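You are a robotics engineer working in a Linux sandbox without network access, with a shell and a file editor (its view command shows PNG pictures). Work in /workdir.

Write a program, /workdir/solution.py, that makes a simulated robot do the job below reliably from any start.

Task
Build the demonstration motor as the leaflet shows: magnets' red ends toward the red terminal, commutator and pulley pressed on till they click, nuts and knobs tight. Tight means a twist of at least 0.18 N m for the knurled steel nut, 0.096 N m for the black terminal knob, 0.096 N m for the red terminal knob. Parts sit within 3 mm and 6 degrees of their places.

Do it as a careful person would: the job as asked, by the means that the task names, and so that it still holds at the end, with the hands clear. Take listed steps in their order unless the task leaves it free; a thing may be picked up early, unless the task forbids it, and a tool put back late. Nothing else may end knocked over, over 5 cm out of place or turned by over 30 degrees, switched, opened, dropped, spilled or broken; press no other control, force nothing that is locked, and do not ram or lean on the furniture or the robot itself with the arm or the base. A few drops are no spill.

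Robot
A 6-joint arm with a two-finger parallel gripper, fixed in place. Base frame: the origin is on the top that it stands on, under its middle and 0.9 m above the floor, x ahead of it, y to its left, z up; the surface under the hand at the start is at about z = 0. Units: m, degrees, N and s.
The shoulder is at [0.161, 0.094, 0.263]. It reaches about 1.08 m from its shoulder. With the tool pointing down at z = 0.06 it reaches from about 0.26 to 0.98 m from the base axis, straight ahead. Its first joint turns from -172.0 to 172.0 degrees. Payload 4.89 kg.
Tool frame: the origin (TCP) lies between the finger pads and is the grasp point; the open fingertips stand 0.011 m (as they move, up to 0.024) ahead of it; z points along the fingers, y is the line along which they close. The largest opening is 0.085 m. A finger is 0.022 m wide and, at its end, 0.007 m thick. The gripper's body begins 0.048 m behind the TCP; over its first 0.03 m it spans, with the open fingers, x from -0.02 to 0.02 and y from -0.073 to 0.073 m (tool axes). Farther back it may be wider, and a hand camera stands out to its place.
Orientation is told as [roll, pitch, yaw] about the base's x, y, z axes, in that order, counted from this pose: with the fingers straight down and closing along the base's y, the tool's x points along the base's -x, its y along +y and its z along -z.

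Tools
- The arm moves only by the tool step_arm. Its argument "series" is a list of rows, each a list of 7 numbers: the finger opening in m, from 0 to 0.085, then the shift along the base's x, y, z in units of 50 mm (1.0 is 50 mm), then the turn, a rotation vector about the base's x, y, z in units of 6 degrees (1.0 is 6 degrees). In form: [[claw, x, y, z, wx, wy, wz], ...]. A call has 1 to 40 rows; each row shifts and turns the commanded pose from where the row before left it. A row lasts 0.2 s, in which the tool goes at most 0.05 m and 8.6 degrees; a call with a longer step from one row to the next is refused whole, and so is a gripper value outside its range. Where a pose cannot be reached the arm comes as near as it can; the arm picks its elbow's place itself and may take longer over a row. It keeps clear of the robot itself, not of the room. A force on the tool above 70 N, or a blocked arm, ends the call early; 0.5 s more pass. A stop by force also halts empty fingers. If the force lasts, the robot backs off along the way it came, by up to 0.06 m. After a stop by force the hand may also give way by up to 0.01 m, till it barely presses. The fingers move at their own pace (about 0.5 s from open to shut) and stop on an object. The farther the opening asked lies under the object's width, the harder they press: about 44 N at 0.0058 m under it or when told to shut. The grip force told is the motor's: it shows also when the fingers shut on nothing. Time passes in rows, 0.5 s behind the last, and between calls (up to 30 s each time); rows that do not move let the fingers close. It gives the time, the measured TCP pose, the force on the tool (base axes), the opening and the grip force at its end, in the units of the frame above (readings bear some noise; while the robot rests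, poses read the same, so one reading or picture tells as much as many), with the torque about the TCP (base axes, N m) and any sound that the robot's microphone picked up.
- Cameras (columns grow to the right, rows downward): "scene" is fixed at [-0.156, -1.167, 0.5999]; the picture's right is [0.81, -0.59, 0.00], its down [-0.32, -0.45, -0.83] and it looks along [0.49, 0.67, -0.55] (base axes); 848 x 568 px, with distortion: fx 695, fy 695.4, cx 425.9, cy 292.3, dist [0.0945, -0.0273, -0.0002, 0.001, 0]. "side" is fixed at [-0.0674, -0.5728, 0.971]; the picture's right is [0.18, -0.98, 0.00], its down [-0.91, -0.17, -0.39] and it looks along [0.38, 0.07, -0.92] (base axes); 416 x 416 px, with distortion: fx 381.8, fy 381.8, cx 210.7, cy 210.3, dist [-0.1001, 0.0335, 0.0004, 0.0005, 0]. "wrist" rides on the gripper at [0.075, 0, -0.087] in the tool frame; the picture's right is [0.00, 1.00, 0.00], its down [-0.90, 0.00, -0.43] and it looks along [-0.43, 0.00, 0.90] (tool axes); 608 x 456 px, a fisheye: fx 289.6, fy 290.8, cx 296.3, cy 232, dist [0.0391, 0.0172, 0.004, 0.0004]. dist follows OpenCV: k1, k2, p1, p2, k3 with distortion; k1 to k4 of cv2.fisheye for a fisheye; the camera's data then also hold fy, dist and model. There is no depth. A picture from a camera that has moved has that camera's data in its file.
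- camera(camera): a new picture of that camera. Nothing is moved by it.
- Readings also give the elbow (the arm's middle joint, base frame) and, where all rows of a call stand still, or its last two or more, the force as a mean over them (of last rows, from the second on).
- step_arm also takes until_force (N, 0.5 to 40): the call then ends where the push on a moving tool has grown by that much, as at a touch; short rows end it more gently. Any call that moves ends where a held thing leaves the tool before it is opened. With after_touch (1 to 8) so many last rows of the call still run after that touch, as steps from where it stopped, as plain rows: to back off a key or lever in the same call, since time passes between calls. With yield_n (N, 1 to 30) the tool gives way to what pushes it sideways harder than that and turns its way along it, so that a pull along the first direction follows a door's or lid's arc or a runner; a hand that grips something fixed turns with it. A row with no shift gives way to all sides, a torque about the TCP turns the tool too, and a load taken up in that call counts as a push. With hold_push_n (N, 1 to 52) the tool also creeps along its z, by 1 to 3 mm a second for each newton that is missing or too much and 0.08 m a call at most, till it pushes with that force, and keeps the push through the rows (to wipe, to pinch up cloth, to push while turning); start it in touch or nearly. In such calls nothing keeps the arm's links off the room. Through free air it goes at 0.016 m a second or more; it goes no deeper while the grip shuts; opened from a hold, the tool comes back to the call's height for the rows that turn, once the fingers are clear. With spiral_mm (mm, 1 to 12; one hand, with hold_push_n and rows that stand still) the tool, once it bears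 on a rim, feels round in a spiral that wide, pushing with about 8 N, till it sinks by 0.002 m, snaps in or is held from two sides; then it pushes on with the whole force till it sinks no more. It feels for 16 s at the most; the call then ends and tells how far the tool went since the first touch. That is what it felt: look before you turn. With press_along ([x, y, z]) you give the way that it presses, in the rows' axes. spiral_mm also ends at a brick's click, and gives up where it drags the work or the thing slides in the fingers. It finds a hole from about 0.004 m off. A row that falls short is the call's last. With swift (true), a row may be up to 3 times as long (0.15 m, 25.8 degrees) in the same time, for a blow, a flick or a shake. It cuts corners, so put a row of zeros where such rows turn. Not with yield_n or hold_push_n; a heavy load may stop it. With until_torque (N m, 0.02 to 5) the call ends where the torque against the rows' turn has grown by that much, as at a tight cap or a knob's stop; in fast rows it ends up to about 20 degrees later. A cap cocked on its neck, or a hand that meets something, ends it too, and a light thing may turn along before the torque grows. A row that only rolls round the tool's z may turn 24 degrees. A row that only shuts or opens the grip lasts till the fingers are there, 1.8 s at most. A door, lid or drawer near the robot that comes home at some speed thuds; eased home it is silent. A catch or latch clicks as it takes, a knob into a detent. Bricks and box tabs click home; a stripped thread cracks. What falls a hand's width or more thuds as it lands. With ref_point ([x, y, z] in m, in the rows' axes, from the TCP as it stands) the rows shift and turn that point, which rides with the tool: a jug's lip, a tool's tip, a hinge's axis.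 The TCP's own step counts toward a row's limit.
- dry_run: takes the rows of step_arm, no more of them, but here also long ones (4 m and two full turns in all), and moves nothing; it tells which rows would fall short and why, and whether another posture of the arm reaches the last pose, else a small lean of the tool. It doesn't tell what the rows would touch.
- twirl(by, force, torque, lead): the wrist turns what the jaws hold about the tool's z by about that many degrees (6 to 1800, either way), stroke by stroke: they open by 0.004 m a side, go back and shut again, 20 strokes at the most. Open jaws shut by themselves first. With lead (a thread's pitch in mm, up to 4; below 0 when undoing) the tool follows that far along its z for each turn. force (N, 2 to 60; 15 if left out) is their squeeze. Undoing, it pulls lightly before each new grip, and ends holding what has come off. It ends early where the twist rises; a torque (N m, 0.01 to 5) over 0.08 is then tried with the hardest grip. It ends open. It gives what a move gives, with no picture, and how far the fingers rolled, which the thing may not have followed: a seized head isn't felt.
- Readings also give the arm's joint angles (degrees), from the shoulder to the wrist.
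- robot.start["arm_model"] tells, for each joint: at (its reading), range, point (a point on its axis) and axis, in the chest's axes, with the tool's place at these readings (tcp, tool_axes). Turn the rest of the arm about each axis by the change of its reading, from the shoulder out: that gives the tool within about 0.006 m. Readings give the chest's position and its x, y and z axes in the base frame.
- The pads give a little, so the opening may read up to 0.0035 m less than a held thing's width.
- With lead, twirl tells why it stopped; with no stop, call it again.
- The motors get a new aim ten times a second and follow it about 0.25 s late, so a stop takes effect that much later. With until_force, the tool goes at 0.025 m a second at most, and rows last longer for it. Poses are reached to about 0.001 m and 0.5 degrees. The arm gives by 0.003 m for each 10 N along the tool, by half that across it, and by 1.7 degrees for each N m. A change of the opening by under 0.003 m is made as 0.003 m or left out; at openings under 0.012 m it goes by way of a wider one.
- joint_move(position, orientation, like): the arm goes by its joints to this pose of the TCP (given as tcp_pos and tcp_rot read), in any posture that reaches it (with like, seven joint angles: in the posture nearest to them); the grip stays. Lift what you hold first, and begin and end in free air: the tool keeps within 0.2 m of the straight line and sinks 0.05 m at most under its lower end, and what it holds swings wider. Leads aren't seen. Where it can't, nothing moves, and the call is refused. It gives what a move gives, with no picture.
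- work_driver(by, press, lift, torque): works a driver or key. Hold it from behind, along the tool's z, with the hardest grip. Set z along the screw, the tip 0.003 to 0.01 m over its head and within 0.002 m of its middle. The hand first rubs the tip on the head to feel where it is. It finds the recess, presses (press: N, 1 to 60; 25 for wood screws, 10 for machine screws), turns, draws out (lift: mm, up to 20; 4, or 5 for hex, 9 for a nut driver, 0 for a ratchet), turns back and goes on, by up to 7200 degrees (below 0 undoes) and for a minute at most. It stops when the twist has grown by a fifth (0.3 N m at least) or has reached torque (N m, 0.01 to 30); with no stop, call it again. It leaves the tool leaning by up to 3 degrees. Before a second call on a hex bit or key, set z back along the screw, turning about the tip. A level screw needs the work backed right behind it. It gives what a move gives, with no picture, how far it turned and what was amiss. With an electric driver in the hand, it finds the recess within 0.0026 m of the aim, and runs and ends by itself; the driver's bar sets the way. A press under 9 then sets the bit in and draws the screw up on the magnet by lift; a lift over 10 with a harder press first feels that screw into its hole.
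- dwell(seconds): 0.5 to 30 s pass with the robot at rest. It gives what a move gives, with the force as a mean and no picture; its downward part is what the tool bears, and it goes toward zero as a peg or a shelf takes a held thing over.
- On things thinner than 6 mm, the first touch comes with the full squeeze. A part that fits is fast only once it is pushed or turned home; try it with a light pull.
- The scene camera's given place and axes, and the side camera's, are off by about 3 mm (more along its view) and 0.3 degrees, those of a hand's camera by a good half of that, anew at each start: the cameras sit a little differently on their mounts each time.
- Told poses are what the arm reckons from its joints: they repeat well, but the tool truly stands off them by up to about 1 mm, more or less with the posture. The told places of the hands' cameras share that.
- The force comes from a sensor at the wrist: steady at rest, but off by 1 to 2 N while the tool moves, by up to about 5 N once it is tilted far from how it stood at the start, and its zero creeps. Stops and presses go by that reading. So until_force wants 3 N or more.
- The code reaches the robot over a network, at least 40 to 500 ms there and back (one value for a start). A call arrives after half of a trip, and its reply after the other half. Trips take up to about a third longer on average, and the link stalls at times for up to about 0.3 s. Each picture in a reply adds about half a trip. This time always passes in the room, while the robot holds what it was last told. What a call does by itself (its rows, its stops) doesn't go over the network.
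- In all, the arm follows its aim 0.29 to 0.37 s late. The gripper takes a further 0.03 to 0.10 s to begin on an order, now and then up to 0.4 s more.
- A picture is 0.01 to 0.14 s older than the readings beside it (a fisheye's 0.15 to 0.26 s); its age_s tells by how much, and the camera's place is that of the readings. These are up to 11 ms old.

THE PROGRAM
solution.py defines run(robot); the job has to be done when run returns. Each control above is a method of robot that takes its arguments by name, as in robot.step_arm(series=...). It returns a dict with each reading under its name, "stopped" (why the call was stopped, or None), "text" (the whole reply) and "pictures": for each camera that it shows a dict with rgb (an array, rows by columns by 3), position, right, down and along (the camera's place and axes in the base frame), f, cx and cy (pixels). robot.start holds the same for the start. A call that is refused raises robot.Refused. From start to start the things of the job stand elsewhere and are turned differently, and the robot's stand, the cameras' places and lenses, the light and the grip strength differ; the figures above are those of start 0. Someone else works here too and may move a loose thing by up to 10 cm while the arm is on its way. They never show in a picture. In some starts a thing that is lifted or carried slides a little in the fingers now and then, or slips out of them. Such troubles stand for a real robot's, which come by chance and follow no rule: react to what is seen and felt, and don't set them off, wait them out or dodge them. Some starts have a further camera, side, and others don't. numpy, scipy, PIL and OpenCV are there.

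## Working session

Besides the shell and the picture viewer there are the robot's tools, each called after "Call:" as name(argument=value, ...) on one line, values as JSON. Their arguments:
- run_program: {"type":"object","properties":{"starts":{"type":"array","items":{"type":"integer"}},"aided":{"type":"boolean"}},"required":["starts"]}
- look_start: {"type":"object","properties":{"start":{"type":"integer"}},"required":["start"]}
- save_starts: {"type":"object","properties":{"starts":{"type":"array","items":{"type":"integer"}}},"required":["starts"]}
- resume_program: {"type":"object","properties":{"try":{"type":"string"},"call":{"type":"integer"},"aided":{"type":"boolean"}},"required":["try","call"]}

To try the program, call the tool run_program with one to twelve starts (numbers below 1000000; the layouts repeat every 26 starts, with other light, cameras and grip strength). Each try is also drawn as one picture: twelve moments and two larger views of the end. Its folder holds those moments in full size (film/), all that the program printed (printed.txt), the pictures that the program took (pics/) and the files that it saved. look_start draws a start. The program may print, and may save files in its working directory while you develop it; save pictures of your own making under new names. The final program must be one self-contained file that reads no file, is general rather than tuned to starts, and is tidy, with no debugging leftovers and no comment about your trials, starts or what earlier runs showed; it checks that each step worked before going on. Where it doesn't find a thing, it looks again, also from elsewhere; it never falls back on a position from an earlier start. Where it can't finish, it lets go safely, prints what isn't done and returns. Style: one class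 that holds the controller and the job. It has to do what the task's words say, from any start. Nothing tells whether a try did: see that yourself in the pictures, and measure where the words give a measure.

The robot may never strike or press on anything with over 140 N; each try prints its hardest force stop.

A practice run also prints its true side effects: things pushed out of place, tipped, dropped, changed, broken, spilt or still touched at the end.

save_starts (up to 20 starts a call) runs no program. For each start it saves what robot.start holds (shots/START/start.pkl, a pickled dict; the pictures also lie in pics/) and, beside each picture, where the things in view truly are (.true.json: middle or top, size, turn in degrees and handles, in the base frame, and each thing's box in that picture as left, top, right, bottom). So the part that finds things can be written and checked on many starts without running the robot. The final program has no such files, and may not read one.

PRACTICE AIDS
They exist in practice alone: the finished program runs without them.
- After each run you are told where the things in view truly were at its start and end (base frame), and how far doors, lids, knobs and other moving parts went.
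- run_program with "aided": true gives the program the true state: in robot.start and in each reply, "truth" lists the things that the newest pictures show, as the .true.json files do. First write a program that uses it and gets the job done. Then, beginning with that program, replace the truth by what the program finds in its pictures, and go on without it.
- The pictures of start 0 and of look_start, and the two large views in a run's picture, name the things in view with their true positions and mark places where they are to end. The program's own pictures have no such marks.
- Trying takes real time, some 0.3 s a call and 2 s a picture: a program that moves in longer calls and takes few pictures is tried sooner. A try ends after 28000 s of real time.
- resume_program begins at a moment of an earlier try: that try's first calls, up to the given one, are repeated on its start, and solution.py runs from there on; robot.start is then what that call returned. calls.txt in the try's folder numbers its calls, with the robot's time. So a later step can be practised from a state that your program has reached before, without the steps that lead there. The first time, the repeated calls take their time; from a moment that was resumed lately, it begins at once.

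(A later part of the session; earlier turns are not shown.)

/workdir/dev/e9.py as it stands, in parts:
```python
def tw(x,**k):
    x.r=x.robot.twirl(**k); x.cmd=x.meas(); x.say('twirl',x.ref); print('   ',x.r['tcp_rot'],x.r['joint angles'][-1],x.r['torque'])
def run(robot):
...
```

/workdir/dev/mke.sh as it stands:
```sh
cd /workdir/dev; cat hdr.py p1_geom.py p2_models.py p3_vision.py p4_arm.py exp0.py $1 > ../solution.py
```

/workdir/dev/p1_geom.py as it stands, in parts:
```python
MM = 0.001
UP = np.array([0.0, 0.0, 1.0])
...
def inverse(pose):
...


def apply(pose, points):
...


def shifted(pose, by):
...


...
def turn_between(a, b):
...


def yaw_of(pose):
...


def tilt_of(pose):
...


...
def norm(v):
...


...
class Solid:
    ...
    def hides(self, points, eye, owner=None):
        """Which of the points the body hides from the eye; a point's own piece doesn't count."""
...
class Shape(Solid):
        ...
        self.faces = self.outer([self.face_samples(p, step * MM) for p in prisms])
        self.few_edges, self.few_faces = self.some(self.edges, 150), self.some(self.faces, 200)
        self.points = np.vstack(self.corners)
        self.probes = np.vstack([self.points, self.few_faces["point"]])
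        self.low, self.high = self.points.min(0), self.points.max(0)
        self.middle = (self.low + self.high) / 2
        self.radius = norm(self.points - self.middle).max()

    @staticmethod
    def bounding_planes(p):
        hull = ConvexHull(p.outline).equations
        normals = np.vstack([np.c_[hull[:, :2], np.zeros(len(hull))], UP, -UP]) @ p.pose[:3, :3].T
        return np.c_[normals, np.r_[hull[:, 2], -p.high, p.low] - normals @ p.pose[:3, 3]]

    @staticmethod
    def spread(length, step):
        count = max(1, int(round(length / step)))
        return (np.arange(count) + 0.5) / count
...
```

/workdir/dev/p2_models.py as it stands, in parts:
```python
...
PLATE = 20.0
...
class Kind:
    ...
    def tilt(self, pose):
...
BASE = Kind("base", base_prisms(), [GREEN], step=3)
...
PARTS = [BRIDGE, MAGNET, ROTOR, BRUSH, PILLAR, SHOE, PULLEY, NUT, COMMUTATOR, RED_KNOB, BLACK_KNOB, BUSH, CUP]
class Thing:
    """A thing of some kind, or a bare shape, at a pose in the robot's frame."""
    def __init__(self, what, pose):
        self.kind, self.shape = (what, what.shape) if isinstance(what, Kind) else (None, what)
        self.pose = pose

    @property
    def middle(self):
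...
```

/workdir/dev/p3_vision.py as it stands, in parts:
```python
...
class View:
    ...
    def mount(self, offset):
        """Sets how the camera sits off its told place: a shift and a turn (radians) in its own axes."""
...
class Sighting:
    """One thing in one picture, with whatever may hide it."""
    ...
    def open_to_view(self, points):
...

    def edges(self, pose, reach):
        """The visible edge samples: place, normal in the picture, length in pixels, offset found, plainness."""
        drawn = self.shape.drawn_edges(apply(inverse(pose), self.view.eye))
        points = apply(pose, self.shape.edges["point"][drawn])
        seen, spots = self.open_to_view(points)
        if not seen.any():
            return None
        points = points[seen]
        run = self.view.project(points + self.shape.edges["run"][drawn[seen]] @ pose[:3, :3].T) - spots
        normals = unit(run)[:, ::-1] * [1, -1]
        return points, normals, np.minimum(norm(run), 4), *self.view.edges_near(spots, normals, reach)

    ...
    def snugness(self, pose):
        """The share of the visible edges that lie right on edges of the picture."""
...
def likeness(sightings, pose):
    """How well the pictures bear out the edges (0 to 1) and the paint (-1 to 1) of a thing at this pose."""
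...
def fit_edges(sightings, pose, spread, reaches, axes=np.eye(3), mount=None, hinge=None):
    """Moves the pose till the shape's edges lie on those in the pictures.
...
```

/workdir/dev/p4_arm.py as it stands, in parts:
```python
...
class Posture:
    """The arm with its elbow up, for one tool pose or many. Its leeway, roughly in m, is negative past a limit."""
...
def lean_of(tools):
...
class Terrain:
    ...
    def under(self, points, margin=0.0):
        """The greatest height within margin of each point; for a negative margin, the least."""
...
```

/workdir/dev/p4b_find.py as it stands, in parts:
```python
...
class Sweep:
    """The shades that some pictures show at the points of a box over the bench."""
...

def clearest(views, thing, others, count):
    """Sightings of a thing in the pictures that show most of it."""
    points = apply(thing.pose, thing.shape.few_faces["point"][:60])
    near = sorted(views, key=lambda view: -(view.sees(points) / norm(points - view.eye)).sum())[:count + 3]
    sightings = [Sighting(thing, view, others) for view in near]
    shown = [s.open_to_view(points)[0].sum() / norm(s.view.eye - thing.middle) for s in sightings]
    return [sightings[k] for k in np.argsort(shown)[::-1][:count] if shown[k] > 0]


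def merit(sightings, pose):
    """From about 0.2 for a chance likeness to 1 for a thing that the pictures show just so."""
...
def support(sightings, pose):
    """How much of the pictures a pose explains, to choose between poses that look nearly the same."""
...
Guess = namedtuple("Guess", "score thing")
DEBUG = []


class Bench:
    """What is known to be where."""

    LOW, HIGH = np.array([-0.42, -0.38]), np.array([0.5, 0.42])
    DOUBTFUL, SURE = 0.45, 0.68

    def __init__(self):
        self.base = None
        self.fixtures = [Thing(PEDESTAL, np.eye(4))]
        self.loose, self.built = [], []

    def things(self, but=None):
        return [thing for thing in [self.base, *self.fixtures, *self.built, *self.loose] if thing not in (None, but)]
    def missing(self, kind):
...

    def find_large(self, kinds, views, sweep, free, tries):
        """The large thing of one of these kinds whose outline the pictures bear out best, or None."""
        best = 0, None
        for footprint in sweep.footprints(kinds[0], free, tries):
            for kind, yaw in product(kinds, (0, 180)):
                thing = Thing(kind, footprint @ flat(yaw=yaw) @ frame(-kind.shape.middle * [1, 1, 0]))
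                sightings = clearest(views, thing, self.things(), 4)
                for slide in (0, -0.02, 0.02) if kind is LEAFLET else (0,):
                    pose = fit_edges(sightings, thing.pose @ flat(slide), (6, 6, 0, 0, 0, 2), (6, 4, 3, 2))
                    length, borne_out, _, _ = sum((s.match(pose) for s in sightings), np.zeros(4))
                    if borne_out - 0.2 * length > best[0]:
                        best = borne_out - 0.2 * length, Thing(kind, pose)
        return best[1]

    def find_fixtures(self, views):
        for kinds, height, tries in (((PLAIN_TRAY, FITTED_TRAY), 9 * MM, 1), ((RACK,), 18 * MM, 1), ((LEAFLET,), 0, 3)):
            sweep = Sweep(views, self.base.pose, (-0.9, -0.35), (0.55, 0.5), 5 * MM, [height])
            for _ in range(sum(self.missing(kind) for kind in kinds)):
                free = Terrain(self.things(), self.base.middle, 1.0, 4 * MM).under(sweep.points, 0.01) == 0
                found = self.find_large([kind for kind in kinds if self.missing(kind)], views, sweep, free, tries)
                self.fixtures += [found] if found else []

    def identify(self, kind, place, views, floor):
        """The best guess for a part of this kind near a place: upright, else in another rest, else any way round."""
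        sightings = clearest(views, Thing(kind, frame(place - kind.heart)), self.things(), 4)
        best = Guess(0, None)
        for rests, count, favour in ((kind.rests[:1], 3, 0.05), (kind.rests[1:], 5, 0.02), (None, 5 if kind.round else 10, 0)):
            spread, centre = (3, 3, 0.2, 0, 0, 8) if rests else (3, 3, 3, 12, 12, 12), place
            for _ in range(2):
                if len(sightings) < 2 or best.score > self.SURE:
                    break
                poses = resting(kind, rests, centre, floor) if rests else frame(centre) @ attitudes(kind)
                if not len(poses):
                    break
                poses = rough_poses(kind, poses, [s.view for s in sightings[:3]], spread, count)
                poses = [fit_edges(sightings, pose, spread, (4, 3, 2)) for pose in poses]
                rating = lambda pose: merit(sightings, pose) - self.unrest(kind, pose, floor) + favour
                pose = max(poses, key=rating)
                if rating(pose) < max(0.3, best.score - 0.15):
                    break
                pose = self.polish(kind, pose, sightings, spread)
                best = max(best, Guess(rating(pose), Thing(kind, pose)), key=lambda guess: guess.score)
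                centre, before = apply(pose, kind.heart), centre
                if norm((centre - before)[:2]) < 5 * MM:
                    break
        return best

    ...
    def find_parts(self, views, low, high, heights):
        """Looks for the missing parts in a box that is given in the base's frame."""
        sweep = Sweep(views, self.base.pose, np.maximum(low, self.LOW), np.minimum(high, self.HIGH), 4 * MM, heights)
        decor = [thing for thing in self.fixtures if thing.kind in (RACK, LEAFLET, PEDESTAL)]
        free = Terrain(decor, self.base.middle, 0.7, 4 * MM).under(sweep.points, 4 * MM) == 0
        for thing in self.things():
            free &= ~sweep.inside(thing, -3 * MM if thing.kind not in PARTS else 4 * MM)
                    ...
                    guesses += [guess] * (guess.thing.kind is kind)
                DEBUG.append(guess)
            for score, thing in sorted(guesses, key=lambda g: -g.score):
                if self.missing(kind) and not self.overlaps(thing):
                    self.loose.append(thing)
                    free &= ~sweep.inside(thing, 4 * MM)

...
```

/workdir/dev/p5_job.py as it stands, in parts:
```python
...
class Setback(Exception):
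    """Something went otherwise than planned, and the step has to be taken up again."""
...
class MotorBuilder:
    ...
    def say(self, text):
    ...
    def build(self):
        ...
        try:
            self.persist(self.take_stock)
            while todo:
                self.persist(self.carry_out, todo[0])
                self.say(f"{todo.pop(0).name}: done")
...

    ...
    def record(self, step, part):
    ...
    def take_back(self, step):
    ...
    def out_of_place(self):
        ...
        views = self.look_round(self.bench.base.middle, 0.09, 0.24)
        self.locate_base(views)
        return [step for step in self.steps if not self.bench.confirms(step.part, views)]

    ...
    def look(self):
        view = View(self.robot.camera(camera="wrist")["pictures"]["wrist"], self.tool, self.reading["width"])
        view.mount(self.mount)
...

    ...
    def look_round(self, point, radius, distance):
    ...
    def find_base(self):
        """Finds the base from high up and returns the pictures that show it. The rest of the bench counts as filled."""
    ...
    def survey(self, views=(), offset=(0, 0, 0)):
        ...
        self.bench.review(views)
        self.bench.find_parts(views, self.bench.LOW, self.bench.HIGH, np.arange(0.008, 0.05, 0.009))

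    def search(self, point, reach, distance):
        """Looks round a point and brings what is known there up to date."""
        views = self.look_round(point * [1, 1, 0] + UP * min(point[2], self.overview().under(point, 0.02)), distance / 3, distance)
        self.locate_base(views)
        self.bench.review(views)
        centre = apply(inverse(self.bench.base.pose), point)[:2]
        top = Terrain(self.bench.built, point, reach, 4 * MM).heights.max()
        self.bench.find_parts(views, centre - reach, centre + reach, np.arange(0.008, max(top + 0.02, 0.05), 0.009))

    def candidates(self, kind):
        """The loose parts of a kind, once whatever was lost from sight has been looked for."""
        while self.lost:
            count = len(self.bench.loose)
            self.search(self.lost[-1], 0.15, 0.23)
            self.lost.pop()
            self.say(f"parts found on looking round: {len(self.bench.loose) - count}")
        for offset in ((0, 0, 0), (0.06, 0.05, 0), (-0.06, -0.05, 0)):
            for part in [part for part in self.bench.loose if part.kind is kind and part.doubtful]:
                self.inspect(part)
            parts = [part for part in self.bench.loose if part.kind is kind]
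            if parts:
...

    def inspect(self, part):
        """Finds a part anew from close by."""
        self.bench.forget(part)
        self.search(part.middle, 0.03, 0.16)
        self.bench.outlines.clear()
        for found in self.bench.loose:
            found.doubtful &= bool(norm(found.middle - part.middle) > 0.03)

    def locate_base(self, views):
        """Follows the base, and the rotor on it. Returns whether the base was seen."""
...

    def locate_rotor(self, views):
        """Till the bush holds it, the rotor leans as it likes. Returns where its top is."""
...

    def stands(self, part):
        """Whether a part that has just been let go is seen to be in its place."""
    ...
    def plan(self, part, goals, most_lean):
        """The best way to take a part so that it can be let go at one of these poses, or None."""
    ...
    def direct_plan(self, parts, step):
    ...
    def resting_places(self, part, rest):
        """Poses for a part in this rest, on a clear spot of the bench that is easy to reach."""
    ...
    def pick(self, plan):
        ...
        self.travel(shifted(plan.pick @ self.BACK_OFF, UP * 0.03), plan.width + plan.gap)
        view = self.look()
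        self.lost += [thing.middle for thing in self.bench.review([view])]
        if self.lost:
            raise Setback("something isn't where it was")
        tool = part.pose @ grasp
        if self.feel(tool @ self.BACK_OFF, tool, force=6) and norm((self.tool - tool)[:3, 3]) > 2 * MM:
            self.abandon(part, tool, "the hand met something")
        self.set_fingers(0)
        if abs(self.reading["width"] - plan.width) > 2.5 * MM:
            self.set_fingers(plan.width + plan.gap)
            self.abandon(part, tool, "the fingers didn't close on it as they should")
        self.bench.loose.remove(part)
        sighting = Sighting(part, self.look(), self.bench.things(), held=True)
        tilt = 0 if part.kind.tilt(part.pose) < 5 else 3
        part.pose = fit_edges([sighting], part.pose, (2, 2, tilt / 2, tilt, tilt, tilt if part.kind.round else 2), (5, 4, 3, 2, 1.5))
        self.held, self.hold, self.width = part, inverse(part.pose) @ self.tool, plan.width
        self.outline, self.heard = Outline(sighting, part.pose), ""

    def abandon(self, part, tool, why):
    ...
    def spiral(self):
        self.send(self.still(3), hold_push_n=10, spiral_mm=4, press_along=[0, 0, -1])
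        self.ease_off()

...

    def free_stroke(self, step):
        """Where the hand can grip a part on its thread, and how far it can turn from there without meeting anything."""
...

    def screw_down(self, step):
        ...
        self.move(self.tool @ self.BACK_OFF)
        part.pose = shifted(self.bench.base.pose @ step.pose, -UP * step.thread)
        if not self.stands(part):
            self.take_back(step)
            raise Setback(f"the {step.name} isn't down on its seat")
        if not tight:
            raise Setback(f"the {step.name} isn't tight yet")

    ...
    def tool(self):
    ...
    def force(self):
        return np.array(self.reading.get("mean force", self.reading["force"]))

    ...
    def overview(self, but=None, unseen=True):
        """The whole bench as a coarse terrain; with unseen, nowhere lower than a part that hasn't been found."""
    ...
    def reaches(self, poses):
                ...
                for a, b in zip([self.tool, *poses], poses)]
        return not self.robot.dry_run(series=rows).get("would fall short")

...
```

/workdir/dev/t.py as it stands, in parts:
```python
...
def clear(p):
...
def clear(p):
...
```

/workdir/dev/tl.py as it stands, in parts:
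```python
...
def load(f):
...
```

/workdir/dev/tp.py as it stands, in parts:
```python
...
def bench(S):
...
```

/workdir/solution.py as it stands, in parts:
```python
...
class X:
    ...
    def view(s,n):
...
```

```bash
cd /workdir/dev; python3 - <<'EOF'
def sub(f,a,b):
    s=open(f).read(); assert s.count(a)==1,(f,a,s.count(a)); open(f,'w').write(s.replace(a,b))
sub('p2_models.py',"""        self.pose = pose

""","""        self.pose, self.doubtful = pose, False

""")
sub('p3_vision.py',"""    def edges(self, pose, reach):""","""    def share(self, pose):
        \"\"\"How much of the thing nothing else hides.\"\"\"
        return self.open_to_view(apply(pose, self.shape.few_faces["point"][:60]))[0].mean()

    def edges(self, pose, reach):""")
sub('p4b_find.py',"""    shown = [s.open_to_view(points)[0].sum() / norm(s.view.eye - thing.middle) for s in sightings]
    return [sightings[k] for k in np.argsort(shown)[::-1][:count] if shown[k] > 0]""","""    sightings = [sighting for sighting in sightings if sighting.share(thing.pose) > least]
    return sorted(sightings, key=lambda s: -s.share(thing.pose) / norm(s.view.eye - thing.middle))[:count]""")
sub('p4b_find.py',"def clearest(views, thing, others, count):","def clearest(views, thing, others, count, least=0.0):")
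sub('p4b_find.py',"DEBUG = []\n","")
sub('p4b_find.py',"                DEBUG.append(guess)\n","")
sub('p4b_find.py',"    DOUBTFUL, SURE = 0.45, 0.68","    GONE, DOUBTFUL, SURE = 0.33, 0.45, 0.68")
sub('p4b_find.py',"""    def find_large(self, kinds, views, sweep, free, tries):""","""    @staticmethod
    def find_large(kinds, views, sweep, free, tries, others):""")
sub('p4b_find.py',"sightings = clearest(views, thing, self.things(), 4)\n                for slide","sightings = clearest(views, thing, others, 4)\n                for slide")
sub('p4b_find.py',"views, sweep, free, tries)\n                self.fixtures","views, sweep, free, tries, self.things())\n                self.fixtures")
sub('p4b_find.py',"""    def find_fixtures(self, views):""","""    def find_base(self, views, guess):
        \"\"\"The base, if the pictures show it near a pose.\"\"\"
        sweep = Sweep(views, guess, (-0.3, -0.25), (0.3, 0.25), 4 * MM, [PLATE * MM])
        base = self.find_large([BASE], views, sweep, True, 1, [])
        return base if base and merit(clearest(views, base, [], 3), base.pose) > self.GONE else None

    def find_fixtures(self, views):""")
sub('p4b_find.py',"""                    self.loose.append(thing)
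""","""                    thing.doubtful = score < self.SURE or kind.tilt(thing.pose) > 5
                    self.loose.append(thing)
""")
s=open('p4b_find.py').read()
s+='''
    def review(self, views):
        """Follows the loose parts that these pictures show well. Forgets, and returns, those that are gone."""
        gone = []
        for thing in self.loose:
            near = [view for view in views if norm(view.eye - thing.middle) < 0.33]
            sightings = clearest(near, thing, self.things(but=thing), 3, least=0.6)
            turn = 0 if thing.kind.round and tilt_of(thing.pose) < 5 else 2
            pose = fit_edges(sightings, thing.pose, (2, 2, 0, 0, 0, turn), (4, 3, 2, 1.5))
            if sightings and merit(sightings, pose) < self.GONE:
                gone.append(thing)
            elif any(norm((sighting.view.eye - thing.middle)[:2]) < 0.12 for sighting in sightings):
                thing.pose = pose
        self.loose = [thing for thing in self.loose if thing not in gone]
        return gone

    def confirms(self, part, views):
        """Whether nothing in the pictures speaks against a part being where it is taken to be."""
        sightings = clearest(views, part, self.things(but=part), 3, least=0.25)
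        pose = fit_edges(sightings, part.pose, (1, 1, 1, 1, 1, 1), (3, 2, 1.5))
        return not sightings or merit(sightings, pose) > self.GONE and norm(apply(pose, part.shape.middle) - part.middle) < 3 * MM
'''
open('p4b_find.py','w').write(s)
sub('p5_job.py','''        self.bench.forget(part)
        self.search(part.middle, 0.03, 0.16)
        self.bench.outlines.clear()
        for found in self.bench.loose:
            found.doubtful &= bool(norm(found.middle - part.middle) > 0.03)
''','''        self.bench.loose.remove(part)
        found = self.search(part.middle, 0.03, 0.16)
        for thing in found:
            thing.doubtful = False
        if not found:
            self.search(part.middle, 0.15, 0.23)
''')
sub('p5_job.py','''        """Looks round a point and brings what is known there up to date."""
        views = self.look_round(point * [1, 1, 0] + UP * min(point[2], self.overview().under(point, 0.02)), distance / 3, distance)
        self.locate_base(views)
        self.bench.review(views)
''','''        """Looks round a point, brings what is known there up to date and returns the parts newly found."""
        level = min(point[2], self.overview(unseen=False).under(point, 0.02))
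        views = self.look_round(np.r_[point[:2], level], distance / 3, distance)
        self.locate_base(views)
        self.bench.review(views)
        known = len(self.bench.loose)
''')
sub('p5_job.py','''np.arange(0.008, max(top + 0.02, 0.05), 0.009))
''','''np.arange(0.008, max(top + 0.02, 0.05), 0.009))
        return self.bench.loose[known:]
''')
sub('p5_job.py','''            count = len(self.bench.loose)
            self.search(self.lost[-1], 0.15, 0.23)
            self.lost.pop()
            self.say(f"parts found on looking round: {len(self.bench.loose) - count}")
''','''            self.search(self.lost.pop(), 0.15, 0.23)
''')
sub('p5_job.py','''                self.inspect(part)
''','''                if part in self.bench.loose:
                    self.inspect(part)
''')
sub('p5_job.py','''        part.pose = shifted(self.bench.base.pose @ step.pose, -UP * step.thread)
        if not self.stands(part):
            self.take_back(step)
            raise Setback(f"the {step.name} isn't down on its seat")
        if not tight:
''','''        view = self.look()
        self.locate_base([view])
        seat = shifted(self.bench.base.pose @ step.pose, -UP * step.thread)
        sightings = [Sighting(part, view, self.bench.things(but=part))]
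        fits = [fit_edges(sightings, shifted(seat, UP * lift), (0.3, 0.3, 1, 0, 0, 0), (3, 2, 1.5)) for lift in (0, 3 * MM, 6 * MM)]
        part.pose = max(fits, key=lambda pose: support(sightings, pose))
        if not self.stands(part):
            self.take_back(step)
            raise Setback(f"the {step.name} isn't on its thread")
        if not tight or (part.pose - seat)[2, 3] > 2 * MM:
''')
EOF
cat > p6_dev.py <<'EOF'


# ---- dev only
import pickle, sys, time, traceback
np.set_printoptions(precision=1, suppress=True, linewidth=200)
LOG = open("log.txt", "w", buffering=1)
def log(*a): print(*a, file=LOG)
def inb(M, p): return (apply(inverse(M.bench.base.pose), p) * 1000).round(1) if M.bench.base else (np.array(p) * 1000).round()
class Spy:
    def __init__(s, robot): s.r = robot; s.start = robot.start; s.Refused = robot.Refused; s.states = []; s.npic = 0; s.n = 0; s.pending = []; s.t0 = time.time()
    def snap(s):
        M = s.M
        for p in s.pending:
            p.update(things=[((t.kind.name if t.kind else None), t.pose.copy()) for t in M.bench.things()], held=M.held and (M.held.kind.name, M.held.pose.copy()), mount=M.mount.copy(), table=M.table)
            s.states.append(p)
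        if s.pending: pickle.dump(s.states, open("states.pkl", "wb"))
        s.pending = []
    def __getattr__(s, name):
        def call(**k):
            s.snap(); r = getattr(s.r, name)(**k); s.n += 1; M = s.M
            who = [f.name for f in traceback.extract_stack()[:-1] if f.name not in ("send", "persist", "build", "run", "<module>", "carry_out", "wrapper", "bring")][-3:]
            if name == "camera":
                s.npic += 1; s.pending.append(dict(n=s.npic, tool=M.tool, width=M.reading["width"], who=who, time=M.reading["time"], meta={a: b for a, b in r["pictures"]["wrist"].items() if a != "rgb"})); log("   pic", s.npic, "/".join(who))
            elif name == "dry_run": log("   dry", str(r.get("would fall short"))[:200])
            else:
                known = ("time", "tcp_", "force", "torque", "width", "grasp_f", "joint", "elbow", "chest", "mean force")
                extra = [l.replace("the force on the tool changed by as much as was asked; the commanded pose now lies on the row's line, as far along as the tool got", "touch")[:110] for l in r["text"].split("\n") if not l.startswith(known)]
                old = M.reading; M.reading = r; T = M.tool; M.reading = old
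                part = " part %s" % inb(M, (T @ inverse(M.hold))[:3, 3]) if M.held else ""
                opts = {a: b for a, b in k.items() if a not in ("series", "press_along")}
                log("  #%d t%.0f %s %s n%d tcp %s%s F%s Tz%.2f w%.1f j7 %.0f" % (s.n, r["time"], "/".join(who), opts or "", len(k.get("series", [])), inb(M, r["tcp_pos"]), part, np.array(r.get("mean force", r["force"])), r["torque"][2], r["width"] * 1000, r["joint angles"][-1]), *extra)
            return r
        return call
def hook(cls, name, after):
    old = getattr(cls, name)
    def wrapper(self, *a, **k):
        t = time.process_time(); before = (self.held.pose.copy() if getattr(self, "held", None) else None, self.bench.base.pose.copy() if getattr(self, "bench", None) and self.bench.base else None)
        r = old(self, *a, **k); after(self, r, a, before, time.process_time() - t); return r
    setattr(cls, name, wrapper)
def _follow(M, r, a, b, dt):
    sg = Sighting(Thing(M.outline, M.held.pose), a[0], M.bench.things(), held=True); R = M.tool[:3, :3].T; m = M.held.shape.middle
    log("   follow snug %.2f slid" % sg.snugness(M.held.pose), R @ (apply(M.held.pose, m) - apply(b[0], m)) * 1000, R @ turn_between(b[0], M.held.pose))
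hook(MotorBuilder, "follow", _follow)
hook(MotorBuilder, "locate_base", lambda M, r, a, b, dt: log("   base", r, (M.bench.base.pose - b[1])[:3, 3] * 1000, "%.2f" % (yaw_of(M.bench.base.pose) - yaw_of(b[1])), "like %.2f" % likeness([Sighting(M.bench.base, v, M.bench.things(but=M.bench.base) + [M.held] * bool(M.held)) for v in a[0]], M.bench.base.pose)[0]))
hook(MotorBuilder, "locate_rotor", lambda M, r, a, b, dt: log("   rotor top", inb(M, r)))
hook(MotorBuilder, "plan", lambda M, r, a, b, dt: log("   plan", a[0].kind.name, inb(M, a[0].middle), "tilt %.0f" % a[0].kind.tilt(a[0].pose), r and "cost %.1f w%.0f gap %.0f lean %.0f/%.0f leeway %.3f" % (r.cost, r.width * 1000, r.gap * 1000, lean_of(r.pick), lean_of(r.goal @ inverse(r.part.pose) @ r.pick), Posture(r.pick).leeway), "cpu %.1f" % dt))
hook(MotorBuilder, "free_stroke", lambda M, r, a, b, dt: log("   stroke", r[1], "roll %.0f" % Posture(r[0]).roll))
def _stock(M, r, a, b, dt): log("   mount", M.mount * 1000, "table", M.table, "base", M.bench.base.pose[:3, 3] * 1000, "%.1f" % yaw_of(M.bench.base.pose), [(t.kind.name, inb(M, t.pose[:3, 3])) for t in M.bench.fixtures], "cpu %.0f" % dt)
hook(MotorBuilder, "take_stock", _stock)
def _identify(B, r, a, b, dt):
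    if r.score > .35: log("     guess", a[0].name, (apply(inverse(B.base.pose), r.thing.middle) * 1000).round(), "tilt %.0f score %.2f" % (a[0].tilt(r.thing.pose), r.score))
hook(Bench, "identify", _identify)
hook(Bench, "find_parts", lambda B, r, a, b, dt: log("   find_parts missing", [k.name for k in PARTS if B.missing(k)], "cpu %.0f" % dt))
def _review(B, r, a, b, dt):
    out = []
    for t in B.loose + r:
        sg = clearest([v for v in a[0] if norm(v.eye - t.middle) < .33], t, B.things(but=t), 3, least=.6)
        if sg and (m := merit(sg, t.pose)) < .5: out.append("%s %.2f%s" % (t.kind.name, m, " GONE" * (t in r)))
    if out: log("   review", out)
hook(Bench, "review", _review)
def _confirms(B, r, a, b, dt):
    sg = clearest(a[1], a[0], B.things(but=a[0]), 3, least=.25); p = fit_edges(sg, a[0].pose, (1, 1, 1, 1, 1, 1), (3, 2, 1.5))
    log("   confirms", a[0].kind.name, r, len(sg), "%.2f" % merit(sg, p), (apply(p, a[0].shape.middle) - a[0].middle) * 1000, "at", (apply(inverse(B.base.pose), a[0].pose[:3, 3]) * 1000))
hook(Bench, "confirms", _confirms)
def _say(M, text):
    text = str(text); log("== t%.0f [%.0f s real, cpu %.0f] %s" % (M.reading["time"], time.time() - M.robot.t0, time.process_time(), text))
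    if not text.endswith(": done"): print("%.0f %s" % (M.reading["time"], text))
MotorBuilder.say = _say
def run(robot):
    spy = Spy(robot); M = spy.M = MotorBuilder(spy)
    try: M.build()
    except Exception: log(traceback.format_exc()); print(traceback.format_exc()[-900:])
    spy.snap()
EOF
cat > mk.sh <<'EOF'
#!/bin/bash
cd /workdir/dev
if [ "$1" = final ]; then cat doc.py hdr.py p1_geom.py p2_models.py p3_vision.py p4_arm.py p4b_find.py p5_job.py > ../solution.py
else cat hdr.py p1_geom.py p2_models.py p3_vision.py p4_arm.py p4b_find.py p5_job.py p6_dev.py $1 > ../solution.py; fi
python3 -m py_compile ../solution.py && python3 -m pyflakes ../solution.py 2>/dev/null; wc -l ../solution.py
EOF
chmod +x mk.sh; ./mk.sh
cat > lib.py <<'EOF'
import sys,time,pickle,os
for _f in ('hdr','p1_geom','p2_models','p3_vision','p4_arm','p4b_find','p5_job'):
    exec(compile(open('/workdir/dev/%s.py'%_f).read(),'/workdir/dev/'+_f+'.py','exec'))
from tl import save,tile,plane,Cam,load
EOF
cat > tplan.py <<'EOF'
from tp import *
KN={k.name:k for k in PARTS}
class R: pass
for S in map(int,sys.argv[1:]):
    b,V=bench(S); b.loose=[Thing(KN[n],p) for n,p in pickle.load(open('/tmp/loose%d.pkl'%S,'rb'))]
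    r=R(); r.start=pickle.load(open('/workdir/shots/%d/start.pkl'%(S%26),'rb')); M=MotorBuilder(r); M.bench=b; t00=time.time(); out=[]
    for st in M.steps:
        parts=[p for p in b.loose if p.kind is st.kind]; t0=time.time()
        if not parts: out.append(st.name+' MISSING'); b.built.append(Thing(st.kind,b.base.pose@st.pose)); st.part=b.built[-1]; continue
        p=M.direct_plan(parts,st); tag=''
        if not p:
            for rest,part in product(sorted(st.kind.rests,key=st.kind.tilt),parts):
                goals=M.resting_places(part,rest); goals=goals[:1] if part.kind.round and tilt_of(rest)<1 else goals
                p=M.plan(part,[g@f for g in goals for f in part.kind.flips],70)
                if p: tag='STAGE(t%.0f>%.0f)'%(st.kind.tilt(part.pose),st.kind.tilt(rest)); break
        if p: part=p.part; out.append('%s %s%.1f l%.0f/%.0f g%.0f %.1fs'%(st.name[-5:],tag,p.cost,lean_of(p.pick),lean_of(p.goal@inverse(part.pose)@p.pick),p.gap*1000,time.time()-t0))
        else: part=parts[0]; out.append(st.name+' NO PLAN')
        b.loose.remove(part); part.pose=b.base.pose@st.pose; M.record(st,part)
        if st.twist:
            try: out[-1]+=' stroke %d'%M.free_stroke(st)[1]
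            except Setback as e: out[-1]+=' NOSTROKE'
    print(S,'%.0fs'%(time.time()-t00),'; '.join(out))
EOF
ls /tmp/loose*; python3 tplan.py 31 33
```

```text
1957 ../solution.py
/tmp/loose28.pkl
/tmp/loose31.pkl
/tmp/loose33.pkl
/tmp/loose35.pkl
/tmp/loose39.pkl
/tmp/loose41.pkl
/tmp/loose45.pkl
/tmp/loose46.pkl
/tmp/loose48.pkl
/tmp/loose49.pkl
/tmp/loose50.pkl
31 25s g cup 1.8 l0/0 g12 2.1s;  shoe 2.0 l8/7 g12 2.8s;  shoe 3.9 l0/0 g12 0.3s; agnet 1.8 l0/0 g12 1.7s; agnet 6.8 l8/7 g12 0.2s; rotor 0.7 l0/0 g12 3.9s; commutator NO PLAN; older 4.0 l8/7 g12 0.8s; older 3.7 l8/7 g12 0.4s; illar 2.4 l0/0 g12 3.3s; illar 3.6 l8/7 g12 1.3s; ridge 1.4 l0/0 g12 1.5s;  bush 3.1 l0/0 g12 0.8s; t nut 1.2 l0/0 g12 1.7s stroke 160; d nut 1.6 l0/0 g12 0.6s stroke 160; ulley 3.6 l8/8 g12 0.8s;  knob 6.3 l15/15 g12 0.4s stroke 105;  knob 1.6 l0/0 g12 0.8s stroke 125
33 17s g cup 1.8 l0/0 g12 0.5s;  shoe STAGE(t59>0)8.1 l14/45 g12 0.8s;  shoe STAGE(t62>0)13.4 l5/68 g12 0.6s; agnet 1.7 l0/0 g12 0.7s; agnet STAGE(t0>0)8.1 l30/30 g12 1.2s; rotor 0.8 l0/0 g12 2.6s; tator 4.6 l8/8 g12 0.6s; older 4.0 l8/7 g12 0.5s; older 3.7 l8/8 g12 0.2s; illar 2.4 l0/0 g12 3.0s; illar 3.2 l0/0 g12 1.3s; ridge 1.4 l0/0 g12 0.3s;  bush 3.7 l0/0 g12 0.6s; t nut 1.2 l0/0 g12 1.2s stroke 160; d nut 4.0 l15/15 g12 0.6s stroke 160; ulley 0.7 l0/0 g12 0.8s;  knob 1.8 l0/0 g12 0.6s stroke 105;  knob 1.6 l0/0 g12 0.7s stroke 125
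```

Call:
run_program(starts=[0,2,3,4])

```text
start 0: the program ran to its end; ended at 2268 s after 1048 calls; force stops 0; side effects: none; picture: runs/024_start0/film.png
truly, at the start (base frame, m): bearing cup middle [0.419, -0.575, 0.01], turned 103.0 degrees; wound rotor middle [0.431, -0.624, 0.059], turned 177.0 degrees; pole shoe middle [0.451, -0.469, 0.023], turned 133.0 degrees; bar magnet middle [0.438, -0.261, 0.017], turned -151.0 degrees; brush holder middle [0.379, -0.718, 0.043], turned 90.0 degrees; bridge pillar middle [0.432, -0.704, 0.048], turned -90.0 degrees; pole shoe middle [0.268, -0.273, 0.032], turned -56.0 degrees; bar magnet middle [0.344, -0.366, 0.017], turned 119.0 degrees; brush holder middle [0.325, -0.718, 0.043], turned 90.0 degrees; bridge pillar middle [0.432, -0.77, 0.048], turned -90.0 degrees; bearing bridge middle [0.317, -0.775, 0.022], turned -90.0 degrees; flanged bush middle [0.105, -0.584, 0.009], turned -44.0 degrees; copper commutator middle [0.377, -0.234, 0.008], turned -118.0 degrees; knurled steel nut middle [0.289, -0.876, 0.007], turned -49.0 degrees; black terminal knob middle [0.379, -0.624, 0.009], turned -27.0 degrees; knurled steel nut middle [0.363, -0.885, 0.007], turned -80.0 degrees
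truly, at the end (base frame, m): bearing cup middle [0.282, -0.525, 0.03], turned 97.0 degrees; wound rotor middle [0.282, -0.525, 0.083], turned 170.0 degrees; pole shoe middle [0.282, -0.495, 0.043], turned 89.0 degrees; bar magnet middle [0.282, -0.6, 0.046], turned -90.0 degrees; brush holder middle [0.379, -0.718, 0.043], turned 90.0 degrees; bridge pillar middle [0.432, -0.704, 0.048], turned -90.0 degrees; pole shoe middle [0.282, -0.555, 0.043], turned -90.0 degrees; bar magnet middle [0.282, -0.45, 0.046], turned -90.0 degrees; brush holder middle [0.325, -0.718, 0.043], turned 90.0 degrees; bridge pillar middle [0.432, -0.77, 0.048], turned -90.0 degrees; bearing bridge middle [0.317, -0.775, 0.022], turned -90.0 degrees; flanged bush middle [0.105, -0.584, 0.009], turned -44.0 degrees; copper commutator middle [0.011, -0.484, 0.008], turned 14.0 degrees; knurled steel nut middle [0.289, -0.876, 0.007], turned -49.0 degrees; black terminal knob middle [0.379, -0.624, 0.009], turned -27.0 degrees; knurled steel nut middle [0.363, -0.885, 0.007], turned -80.0 degrees
r to where it can be taken better
1091 moving the commutator to where it can be taken better
1129 moving the commutator to where it can be taken better
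1167 moving the commutator to where it can be taken better
1192 no way found to take the commutator to its place
1205 moving the commutator to where it can be taken better
1243 moving the commutator to where it can be taken better
1282 moving the commutator to where it can be taken better
1320 moving the commutator to where it can be taken better
1345 no way found to take the commutator to its place
1358 moving the commutator to where it can be taken better
1396 moving the commutator to where it can be taken better
1434 moving the commutator to where it can be taken better
1473 moving the commutator to where it can be taken better
1497 no way found to take the commutator to its place
1511 moving the commutator to where it can be taken better
1553 moving the commutator to where it can be taken better
1591 moving the commutator to where it can be taken better
1629 moving the commutator to where it can be taken better
1653 no way found to take the commutator to its place
1667 moving the commutator to where it can be taken better
1706 moving the commutator to where it can be taken better
1745 moving the commutator to where it can be taken better
1785 moving the commutator to where it can be taken better
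1809 no way found to take the commutator to its place
1822 moving the commutator to where it can be taken better
1860 moving the commutator to where it can be taken better
1898 moving the commutator to where it can be taken better
1937 moving the commutator to where it can be taken better
1960 no way found to take the commutator to its place
1974 moving the commutator to where it can be taken better
2013 moving the commutator to where it can be taken better
2050 moving the commutator to where it can be taken better
2088 moving the commutator to where it can be taken better
2112 no way found to take the commutator to its place
2126 moving the commutator to where it can be taken better
2164 moving the commutator to where it can be taken better
2202 moving the commutator to where it can be taken better
2239 moving the commutator to where it can be taken better
2264 no way found to take the commutator to its place
2264 giving up: too many setbacks
2268 not done: commutator, first brush holder, second brush holder, first pillar, second pillar, bridge, flanged bush, first nut, second nut, pulley, red knob, black knob

start 2: the program ran to its end; ended at 1674 s after 585 calls; force stops 0; side effects: none; picture: runs/024_start2/film.png
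truly, at the start (base frame, m): bearing cup middle [0.375, 0.481, 0.01], turned -171.0 degrees; wound rotor middle [0.051, 0.461, 0.068], turned -20.0 degrees; pole shoe middle [-0.129, 0.589, 0.023], turned -171.0 degrees; bar magnet middle [0.288, 0.393, 0.008], turned -179.0 degrees; brush holder middle [0.327, 0.774, 0.043], turned -136.0 degrees; bridge pillar middle [0.28, 0.803, 0.048], turned 44.0 degrees; pole shoe middle [0.097, 0.628, 0.023], turned -21.0 degrees; bar magnet middle [0.157, 0.662, 0.008], turned 89.0 degrees; brush holder middle [0.364, 0.735, 0.043], turned -136.0 degrees; bridge pillar middle [0.327, 0.849, 0.048], turned 44.0 degrees; bearing bridge middle [0.411, 0.769, 0.022], turned 44.0 degrees; flanged bush middle [0.393, 0.709, 0.018], turned 112.0 degrees; copper commutator middle [0.096, 0.56, 0.008], turned 118.0 degrees; knurled steel nut middle [0.402, 0.904, 0.007], turned 80.0 degrees; black terminal knob middle [0.384, 0.571, 0.009], turned -155.0 degrees; knurled steel nut middle [0.547, 0.598, 0.007], turned 130.0 degrees
truly, at the end (base frame, m): bearing cup middle [0.242, 0.569, 0.03], turned -128.0 degrees; wound rotor middle [0.242, 0.569, 0.083], turned -43.0 degrees; pole shoe middle [0.221, 0.549, 0.043], turned -135.0 degrees; bar magnet middle [0.189, 0.517, 0.046], turned 45.0 degrees; brush holder middle [0.246, 0.53, 0.054], turned -85.0 degrees; bridge pillar middle [0.206, 0.607, 0.059], turned -3.0 degrees; pole shoe middle [0.264, 0.591, 0.043], turned 45.0 degrees; bar magnet middle [0.296, 0.622, 0.046], turned 45.0 degrees; brush holder middle [0.239, 0.609, 0.054], turned 95.0 degrees; bridge pillar middle [0.279, 0.533, 0.059], turned -7.0 degrees; bearing bridge middle [0.243, 0.569, 0.101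], turned 45.0 degrees; flanged bush middle [0.243, 0.569, 0.107], turned 78.0 degrees; copper commutator middle [0.242, 0.569, 0.08], turned 76.0 degrees; knurled steel nut middle [0.279, 0.533, 0.112], turned 37.0 degrees; black terminal knob middle [0.208, 0.468, 0.037], turned -114.0 degrees; knurled steel nut middle [0.206, 0.606, 0.112], turned 122.0 degrees
146 moving the pole shoe to where it can be taken better
270 as the bar magnet is held, the hand has no room at its place
1674 not done: commutator

start 3: the program ran to its end; ended at 1657 s after 595 calls; force stops 0; side effects: none; picture: runs/024_start3/film.png
truly, at the start (base frame, m): bearing cup middle [0.486, 0.074, 0.019], turned -23.0 degrees; wound rotor middle [0.393, -0.123, 0.068], turned 174.0 degrees; pole shoe middle [0.492, -0.028, 0.032], turned 31.0 degrees; bar magnet middle [0.219, -0.121, 0.008], turned -36.0 degrees; brush holder middle [0.776, -0.24, 0.043], turned 135.0 degrees; bridge pillar middle [0.803, -0.192, 0.048], turned -45.0 degrees; pole shoe middle [0.498, -0.293, 0.023], turned 139.0 degrees; bar magnet middle [0.417, -0.285, 0.008], turned -177.0 degrees; brush holder middle [0.738, -0.278, 0.043], turned 135.0 degrees; bridge pillar middle [0.85, -0.239, 0.048], turned -45.0 degrees; bearing bridge middle [0.772, -0.324, 0.022], turned -45.0 degrees; flanged bush middle [0.675, -0.053, 0.009], turned -170.0 degrees; copper commutator middle [0.596, 0.021, 0.008], turned 76.0 degrees; knurled steel nut middle [0.6, -0.458, 0.007], turned -106.0 degrees; black terminal knob middle [0.513, -0.341, 0.009], turned 130.0 degrees; knurled steel nut middle [0.459, -0.351, 0.007], turned -112.0 degrees
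truly, at the end (base frame, m): bearing cup middle [0.569, -0.171, 0.03], turned -25.0 degrees; wound rotor middle [0.569, -0.171, 0.083], turned -175.0 degrees; pole shoe middle [0.589, -0.192, 0.043], turned -46.0 degrees; bar magnet middle [0.516, -0.117, 0.046], turned -46.0 degrees; brush holder middle [0.529, -0.173, 0.054], turned -176.0 degrees; bridge pillar middle [0.531, -0.207, 0.059], turned -23.0 degrees; pole shoe middle [0.548, -0.15, 0.043], turned 135.0 degrees; bar magnet middle [0.62, -0.225, 0.046], turned -46.0 degrees; brush holder middle [0.607, -0.168, 0.054], turned 3.0 degrees; bridge pillar middle [0.606, -0.135, 0.059], turned -25.0 degrees; bearing bridge middle [0.569, -0.171, 0.101], turned -46.0 degrees; flanged bush middle [0.569, -0.171, 0.107], turned 177.0 degrees; copper commutator middle [0.569, -0.171, 0.08], turned 1.0 degrees; knurled steel nut middle [0.531, -0.207, 0.112], turned -132.0 degrees; black terminal knob middle [0.467, -0.135, 0.037], turned 38.0 degrees; knurled steel nut middle [0.606, -0.135, 0.112], turned -114.0 degrees
105 taking the bearing cup: the fingers didn't close on it as they should
262 moving the bar magnet to where it can be taken better
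1657 not done: commutator

start 4: the program ran to its end; ended at 722 s after 366 calls; force stops 0; side effects: none; picture: runs/024_start4/film.png
truly, at the start (base frame, m): bearing cup middle [0.172, -0.428, 0.019], turned 80.0 degrees; wound rotor middle [0.35, -0.6, 0.059], turned -120.0 degrees; pole shoe middle [0.345, -0.779, 0.023], turned 45.0 degrees; bar magnet middle [0.037, -0.437, 0.008], turned -165.0 degrees; brush holder middle [0.34, -0.868, 0.043], turned 92.0 degrees; bridge pillar middle [0.393, -0.852, 0.048], turned -88.0 degrees; pole shoe middle [0.215, -0.391, 0.032], turned 98.0 degrees; bar magnet middle [0.097, -0.575, 0.008], turned -124.0 degrees; brush holder middle [0.287, -0.87, 0.043], turned 92.0 degrees; bridge pillar middle [0.395, -0.918, 0.048], turned -88.0 degrees; bearing bridge middle [0.281, -0.927, 0.022], turned -88.0 degrees; flanged bush middle [0.131, -0.689, 0.009], turned 75.0 degrees; copper commutator middle [0.392, -0.504, 0.017], turned -172.0 degrees; knurled steel nut middle [0.384, -0.704, 0.007], turned 36.0 degrees; black terminal knob middle [0.443, -0.408, 0.009], turned 91.0 degrees; knurled steel nut middle [-0.004, -0.858, 0.007], turned -26.0 degrees
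truly, at the end (base frame, m): bearing cup middle [0.232, -0.675, 0.03], turned 120.0 degrees; wound rotor middle [0.232, -0.676, 0.083], turned -133.0 degrees; pole shoe middle [0.232, -0.705, 0.043], turned -90.0 degrees; bar magnet middle [0.232, -0.75, 0.046], turned -90.0 degrees; brush holder middle [0.203, -0.65, 0.054], turned 140.0 degrees; bridge pillar middle [0.284, -0.675, 0.059], turned -124.0 degrees; pole shoe middle [0.232, -0.645, 0.043], turned 90.0 degrees; bar magnet middle [0.232, -0.6, 0.046], turned -90.0 degrees; brush holder middle [0.261, -0.7, 0.054], turned -40.0 degrees; bridge pillar middle [0.181, -0.675, 0.059], turned -156.0 degrees; bearing bridge middle [0.279, -0.926, 0.022], turned -87.0 degrees; flanged bush middle [0.131, -0.689, 0.009], turned 75.0 degrees; copper commutator middle [0.232, -0.676, 0.08], turned 29.0 degrees; knurled steel nut middle [0.384, -0.704, 0.007], turned 36.0 degrees; black terminal knob middle [0.443, -0.408, 0.009], turned 91.0 degrees; knurled steel nut middle [-0.004, -0.858, 0.007], turned -26.0 degrees
206 the bar magnet slipped out of the fingers
259 moving the bar magnet to where it can be taken better
551 the bridge can't be taken where it lies
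567 the bridge can't be taken where it lies
582 the bridge can't be taken where it lies
597 the bridge can't be taken where it lies
612 the bridge can't be taken where it lies
626 the bridge can't be taken where it lies
642 the bridge can't be taken where it lies
658 the bridge can't be taken where it lies
671 the bridge can't be taken where it lies
687 the bridge can't be taken where it lies
701 the bridge can't be taken where it lies
716 the bridge can't be taken where it lies
716 giving up: too many setbacks
722 not done: bridge, flanged bush, first nut, second nut, pulley, red knob, black knob
```

```bash
cd /workdir/runs; grep -n "^==" 024_start3/log.txt | cut -c1-100; grep -n "confirms" 024_start3/log.txt | tail -19 | cut -c1-120; grep "mount" 024_start*/log.txt | cut -c1-130
```

```text
68:== t105 [189 s real, cpu 46] taking the bearing cup: the fingers didn't close on it as they shoul
115:== t152 [262 s real, cpu 54] bearing cup: done
153:== t193 [327 s real, cpu 62] first pole shoe: done
183:== t225 [389 s real, cpu 64] second pole shoe: done
214:== t262 [446 s real, cpu 67] first magnet: done
217:== t262 [448 s real, cpu 68] moving the bar magnet to where it can be taken better
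272:== t325 [542 s real, cpu 73] second magnet: done
298:== t350 [585 s real, cpu 78] rotor: done
331:== t385 [649 s real, cpu 81] commutator: done
359:== t414 [699 s real, cpu 84] first brush holder: done
391:== t464 [795 s real, cpu 86] second brush holder: done
424:== t503 [862 s real, cpu 93] first pillar: done
445:== t528 [904 s real, cpu 95] second pillar: done
475:== t559 [959 s real, cpu 99] bridge: done
510:== t596 [1046 s real, cpu 103] flanged bush: done
583:== t830 [1506 s real, cpu 109] first nut: done
645:== t1055 [1943 s real, cpu 112] second nut: done
677:== t1089 [2001 s real, cpu 115] pulley: done
759:== t1379 [2610 s real, cpu 118] red knob: done
833:== t1640 [3228 s real, cpu 121] black knob: done
862:== t1657 [3250 s real, cpu 124] not done: commutator
832:   confirms black knob True 1 0.70 [-0.1  0.2 -0. ] at [-96.  -47.9  28. ]
843:   confirms bearing cup True 0 0.00 [0. 0. 0.] at [ 0.5  0.1 19.9]
844:   confirms pole shoe True 2 0.75 [ 0.3 -0.2 -0.2] at [30.2  0.1 20.5]
845:   confirms pole shoe True 3 0.61 [0.6 0.5 0.2] at [-29.4  -0.3  20.2]
846:   confirms bar magnet True 3 0.82 [ 0.6  1.2 -0.1] at [75.  -1.1 38.6]
847:   confirms bar magnet True 3 0.83 [ 0.9 -0.5 -1.2] at [-75.8  -0.5  39.5]
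848:   confirms rotor True 2 0.58 [-0.2  0.1  0. ] at [ 0.5  0.4 24. ]
849:   confirms commutator False 1 0.27 [ 0.8 -0.1  0.4] at [ 0.6  0.3 68.2]
850:   confirms brush holder True 2 0.61 [0.2 1.2 0. ] at [38.1 43.6 20.8]
851:   confirms brush holder True 3 0.63 [-0.5 -0.7  0.2] at [-37.4 -43.3  20.9]
852:   confirms pillar True 2 0.61 [-0.1 -0.1 -0. ] at [ 0.3 52.2 20.8]
853:   confirms pillar True 2 0.56 [ 0.1 -0.4 -0. ] at [  0.6 -52.   20.3]
854:   confirms bridge True 3 0.67 [ 0.6  0.2 -0.2] at [-0.3  0.2 97.8]
855:   confirms flanged bush True 2 0.67 [-1.5  0.2  0.2] at [ 1.8  1.2 96.8]
856:   confirms knurled nut True 3 0.65 [ 0.5 -0.  -0.8] at [ -0.4  51.8 106.7]
857:   confirms knurled nut True 3 0.58 [ 0.3 -0.2 -1.5] at [ -0.3 -51.6 106.9]
858:   confirms pulley True 3 0.69 [ 1.2 -0.3  0.3] at [  0.7  -0.6 131. ]
859:   confirms red knob True 3 0.81 [ 0.3 -0.  -0.3] at [ 96.  -48.1  27.7]
860:   confirms black knob True 3 0.66 [ 0.1 -0.   0.3] at [-96.  -47.9  28. ]
024_start0/log.txt:   mount [ 0.8 -0.3  1.1 -2.2  4.8  1.3] table [252.  234.2 198.8] base [ 281.1 -524.8    0. ] -90.0 [('pedesta
024_start2/log.txt:   mount [-2.7 -0.3  0.3 -1.7  1.9  2.4] table [178.5 166.6 137.8] base [242.9 571.2   0. ] 45.1 [('pedestal', 
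024_start3/log.txt:   mount [-1.3 -1.2 -0.5 -4.7 -0.2  1.8] table [204.2 184.4 149.7] base [ 570.9 -170.7    0. ] -45.0 [('pedesta
024_start4/log.txt:   mount [-1.4  0.5 -1.8 -4.6  5.4  3.4] table [194.8 185.4 169. ] base [ 232. -674.    0.] -90.0 [('pedestal',
```

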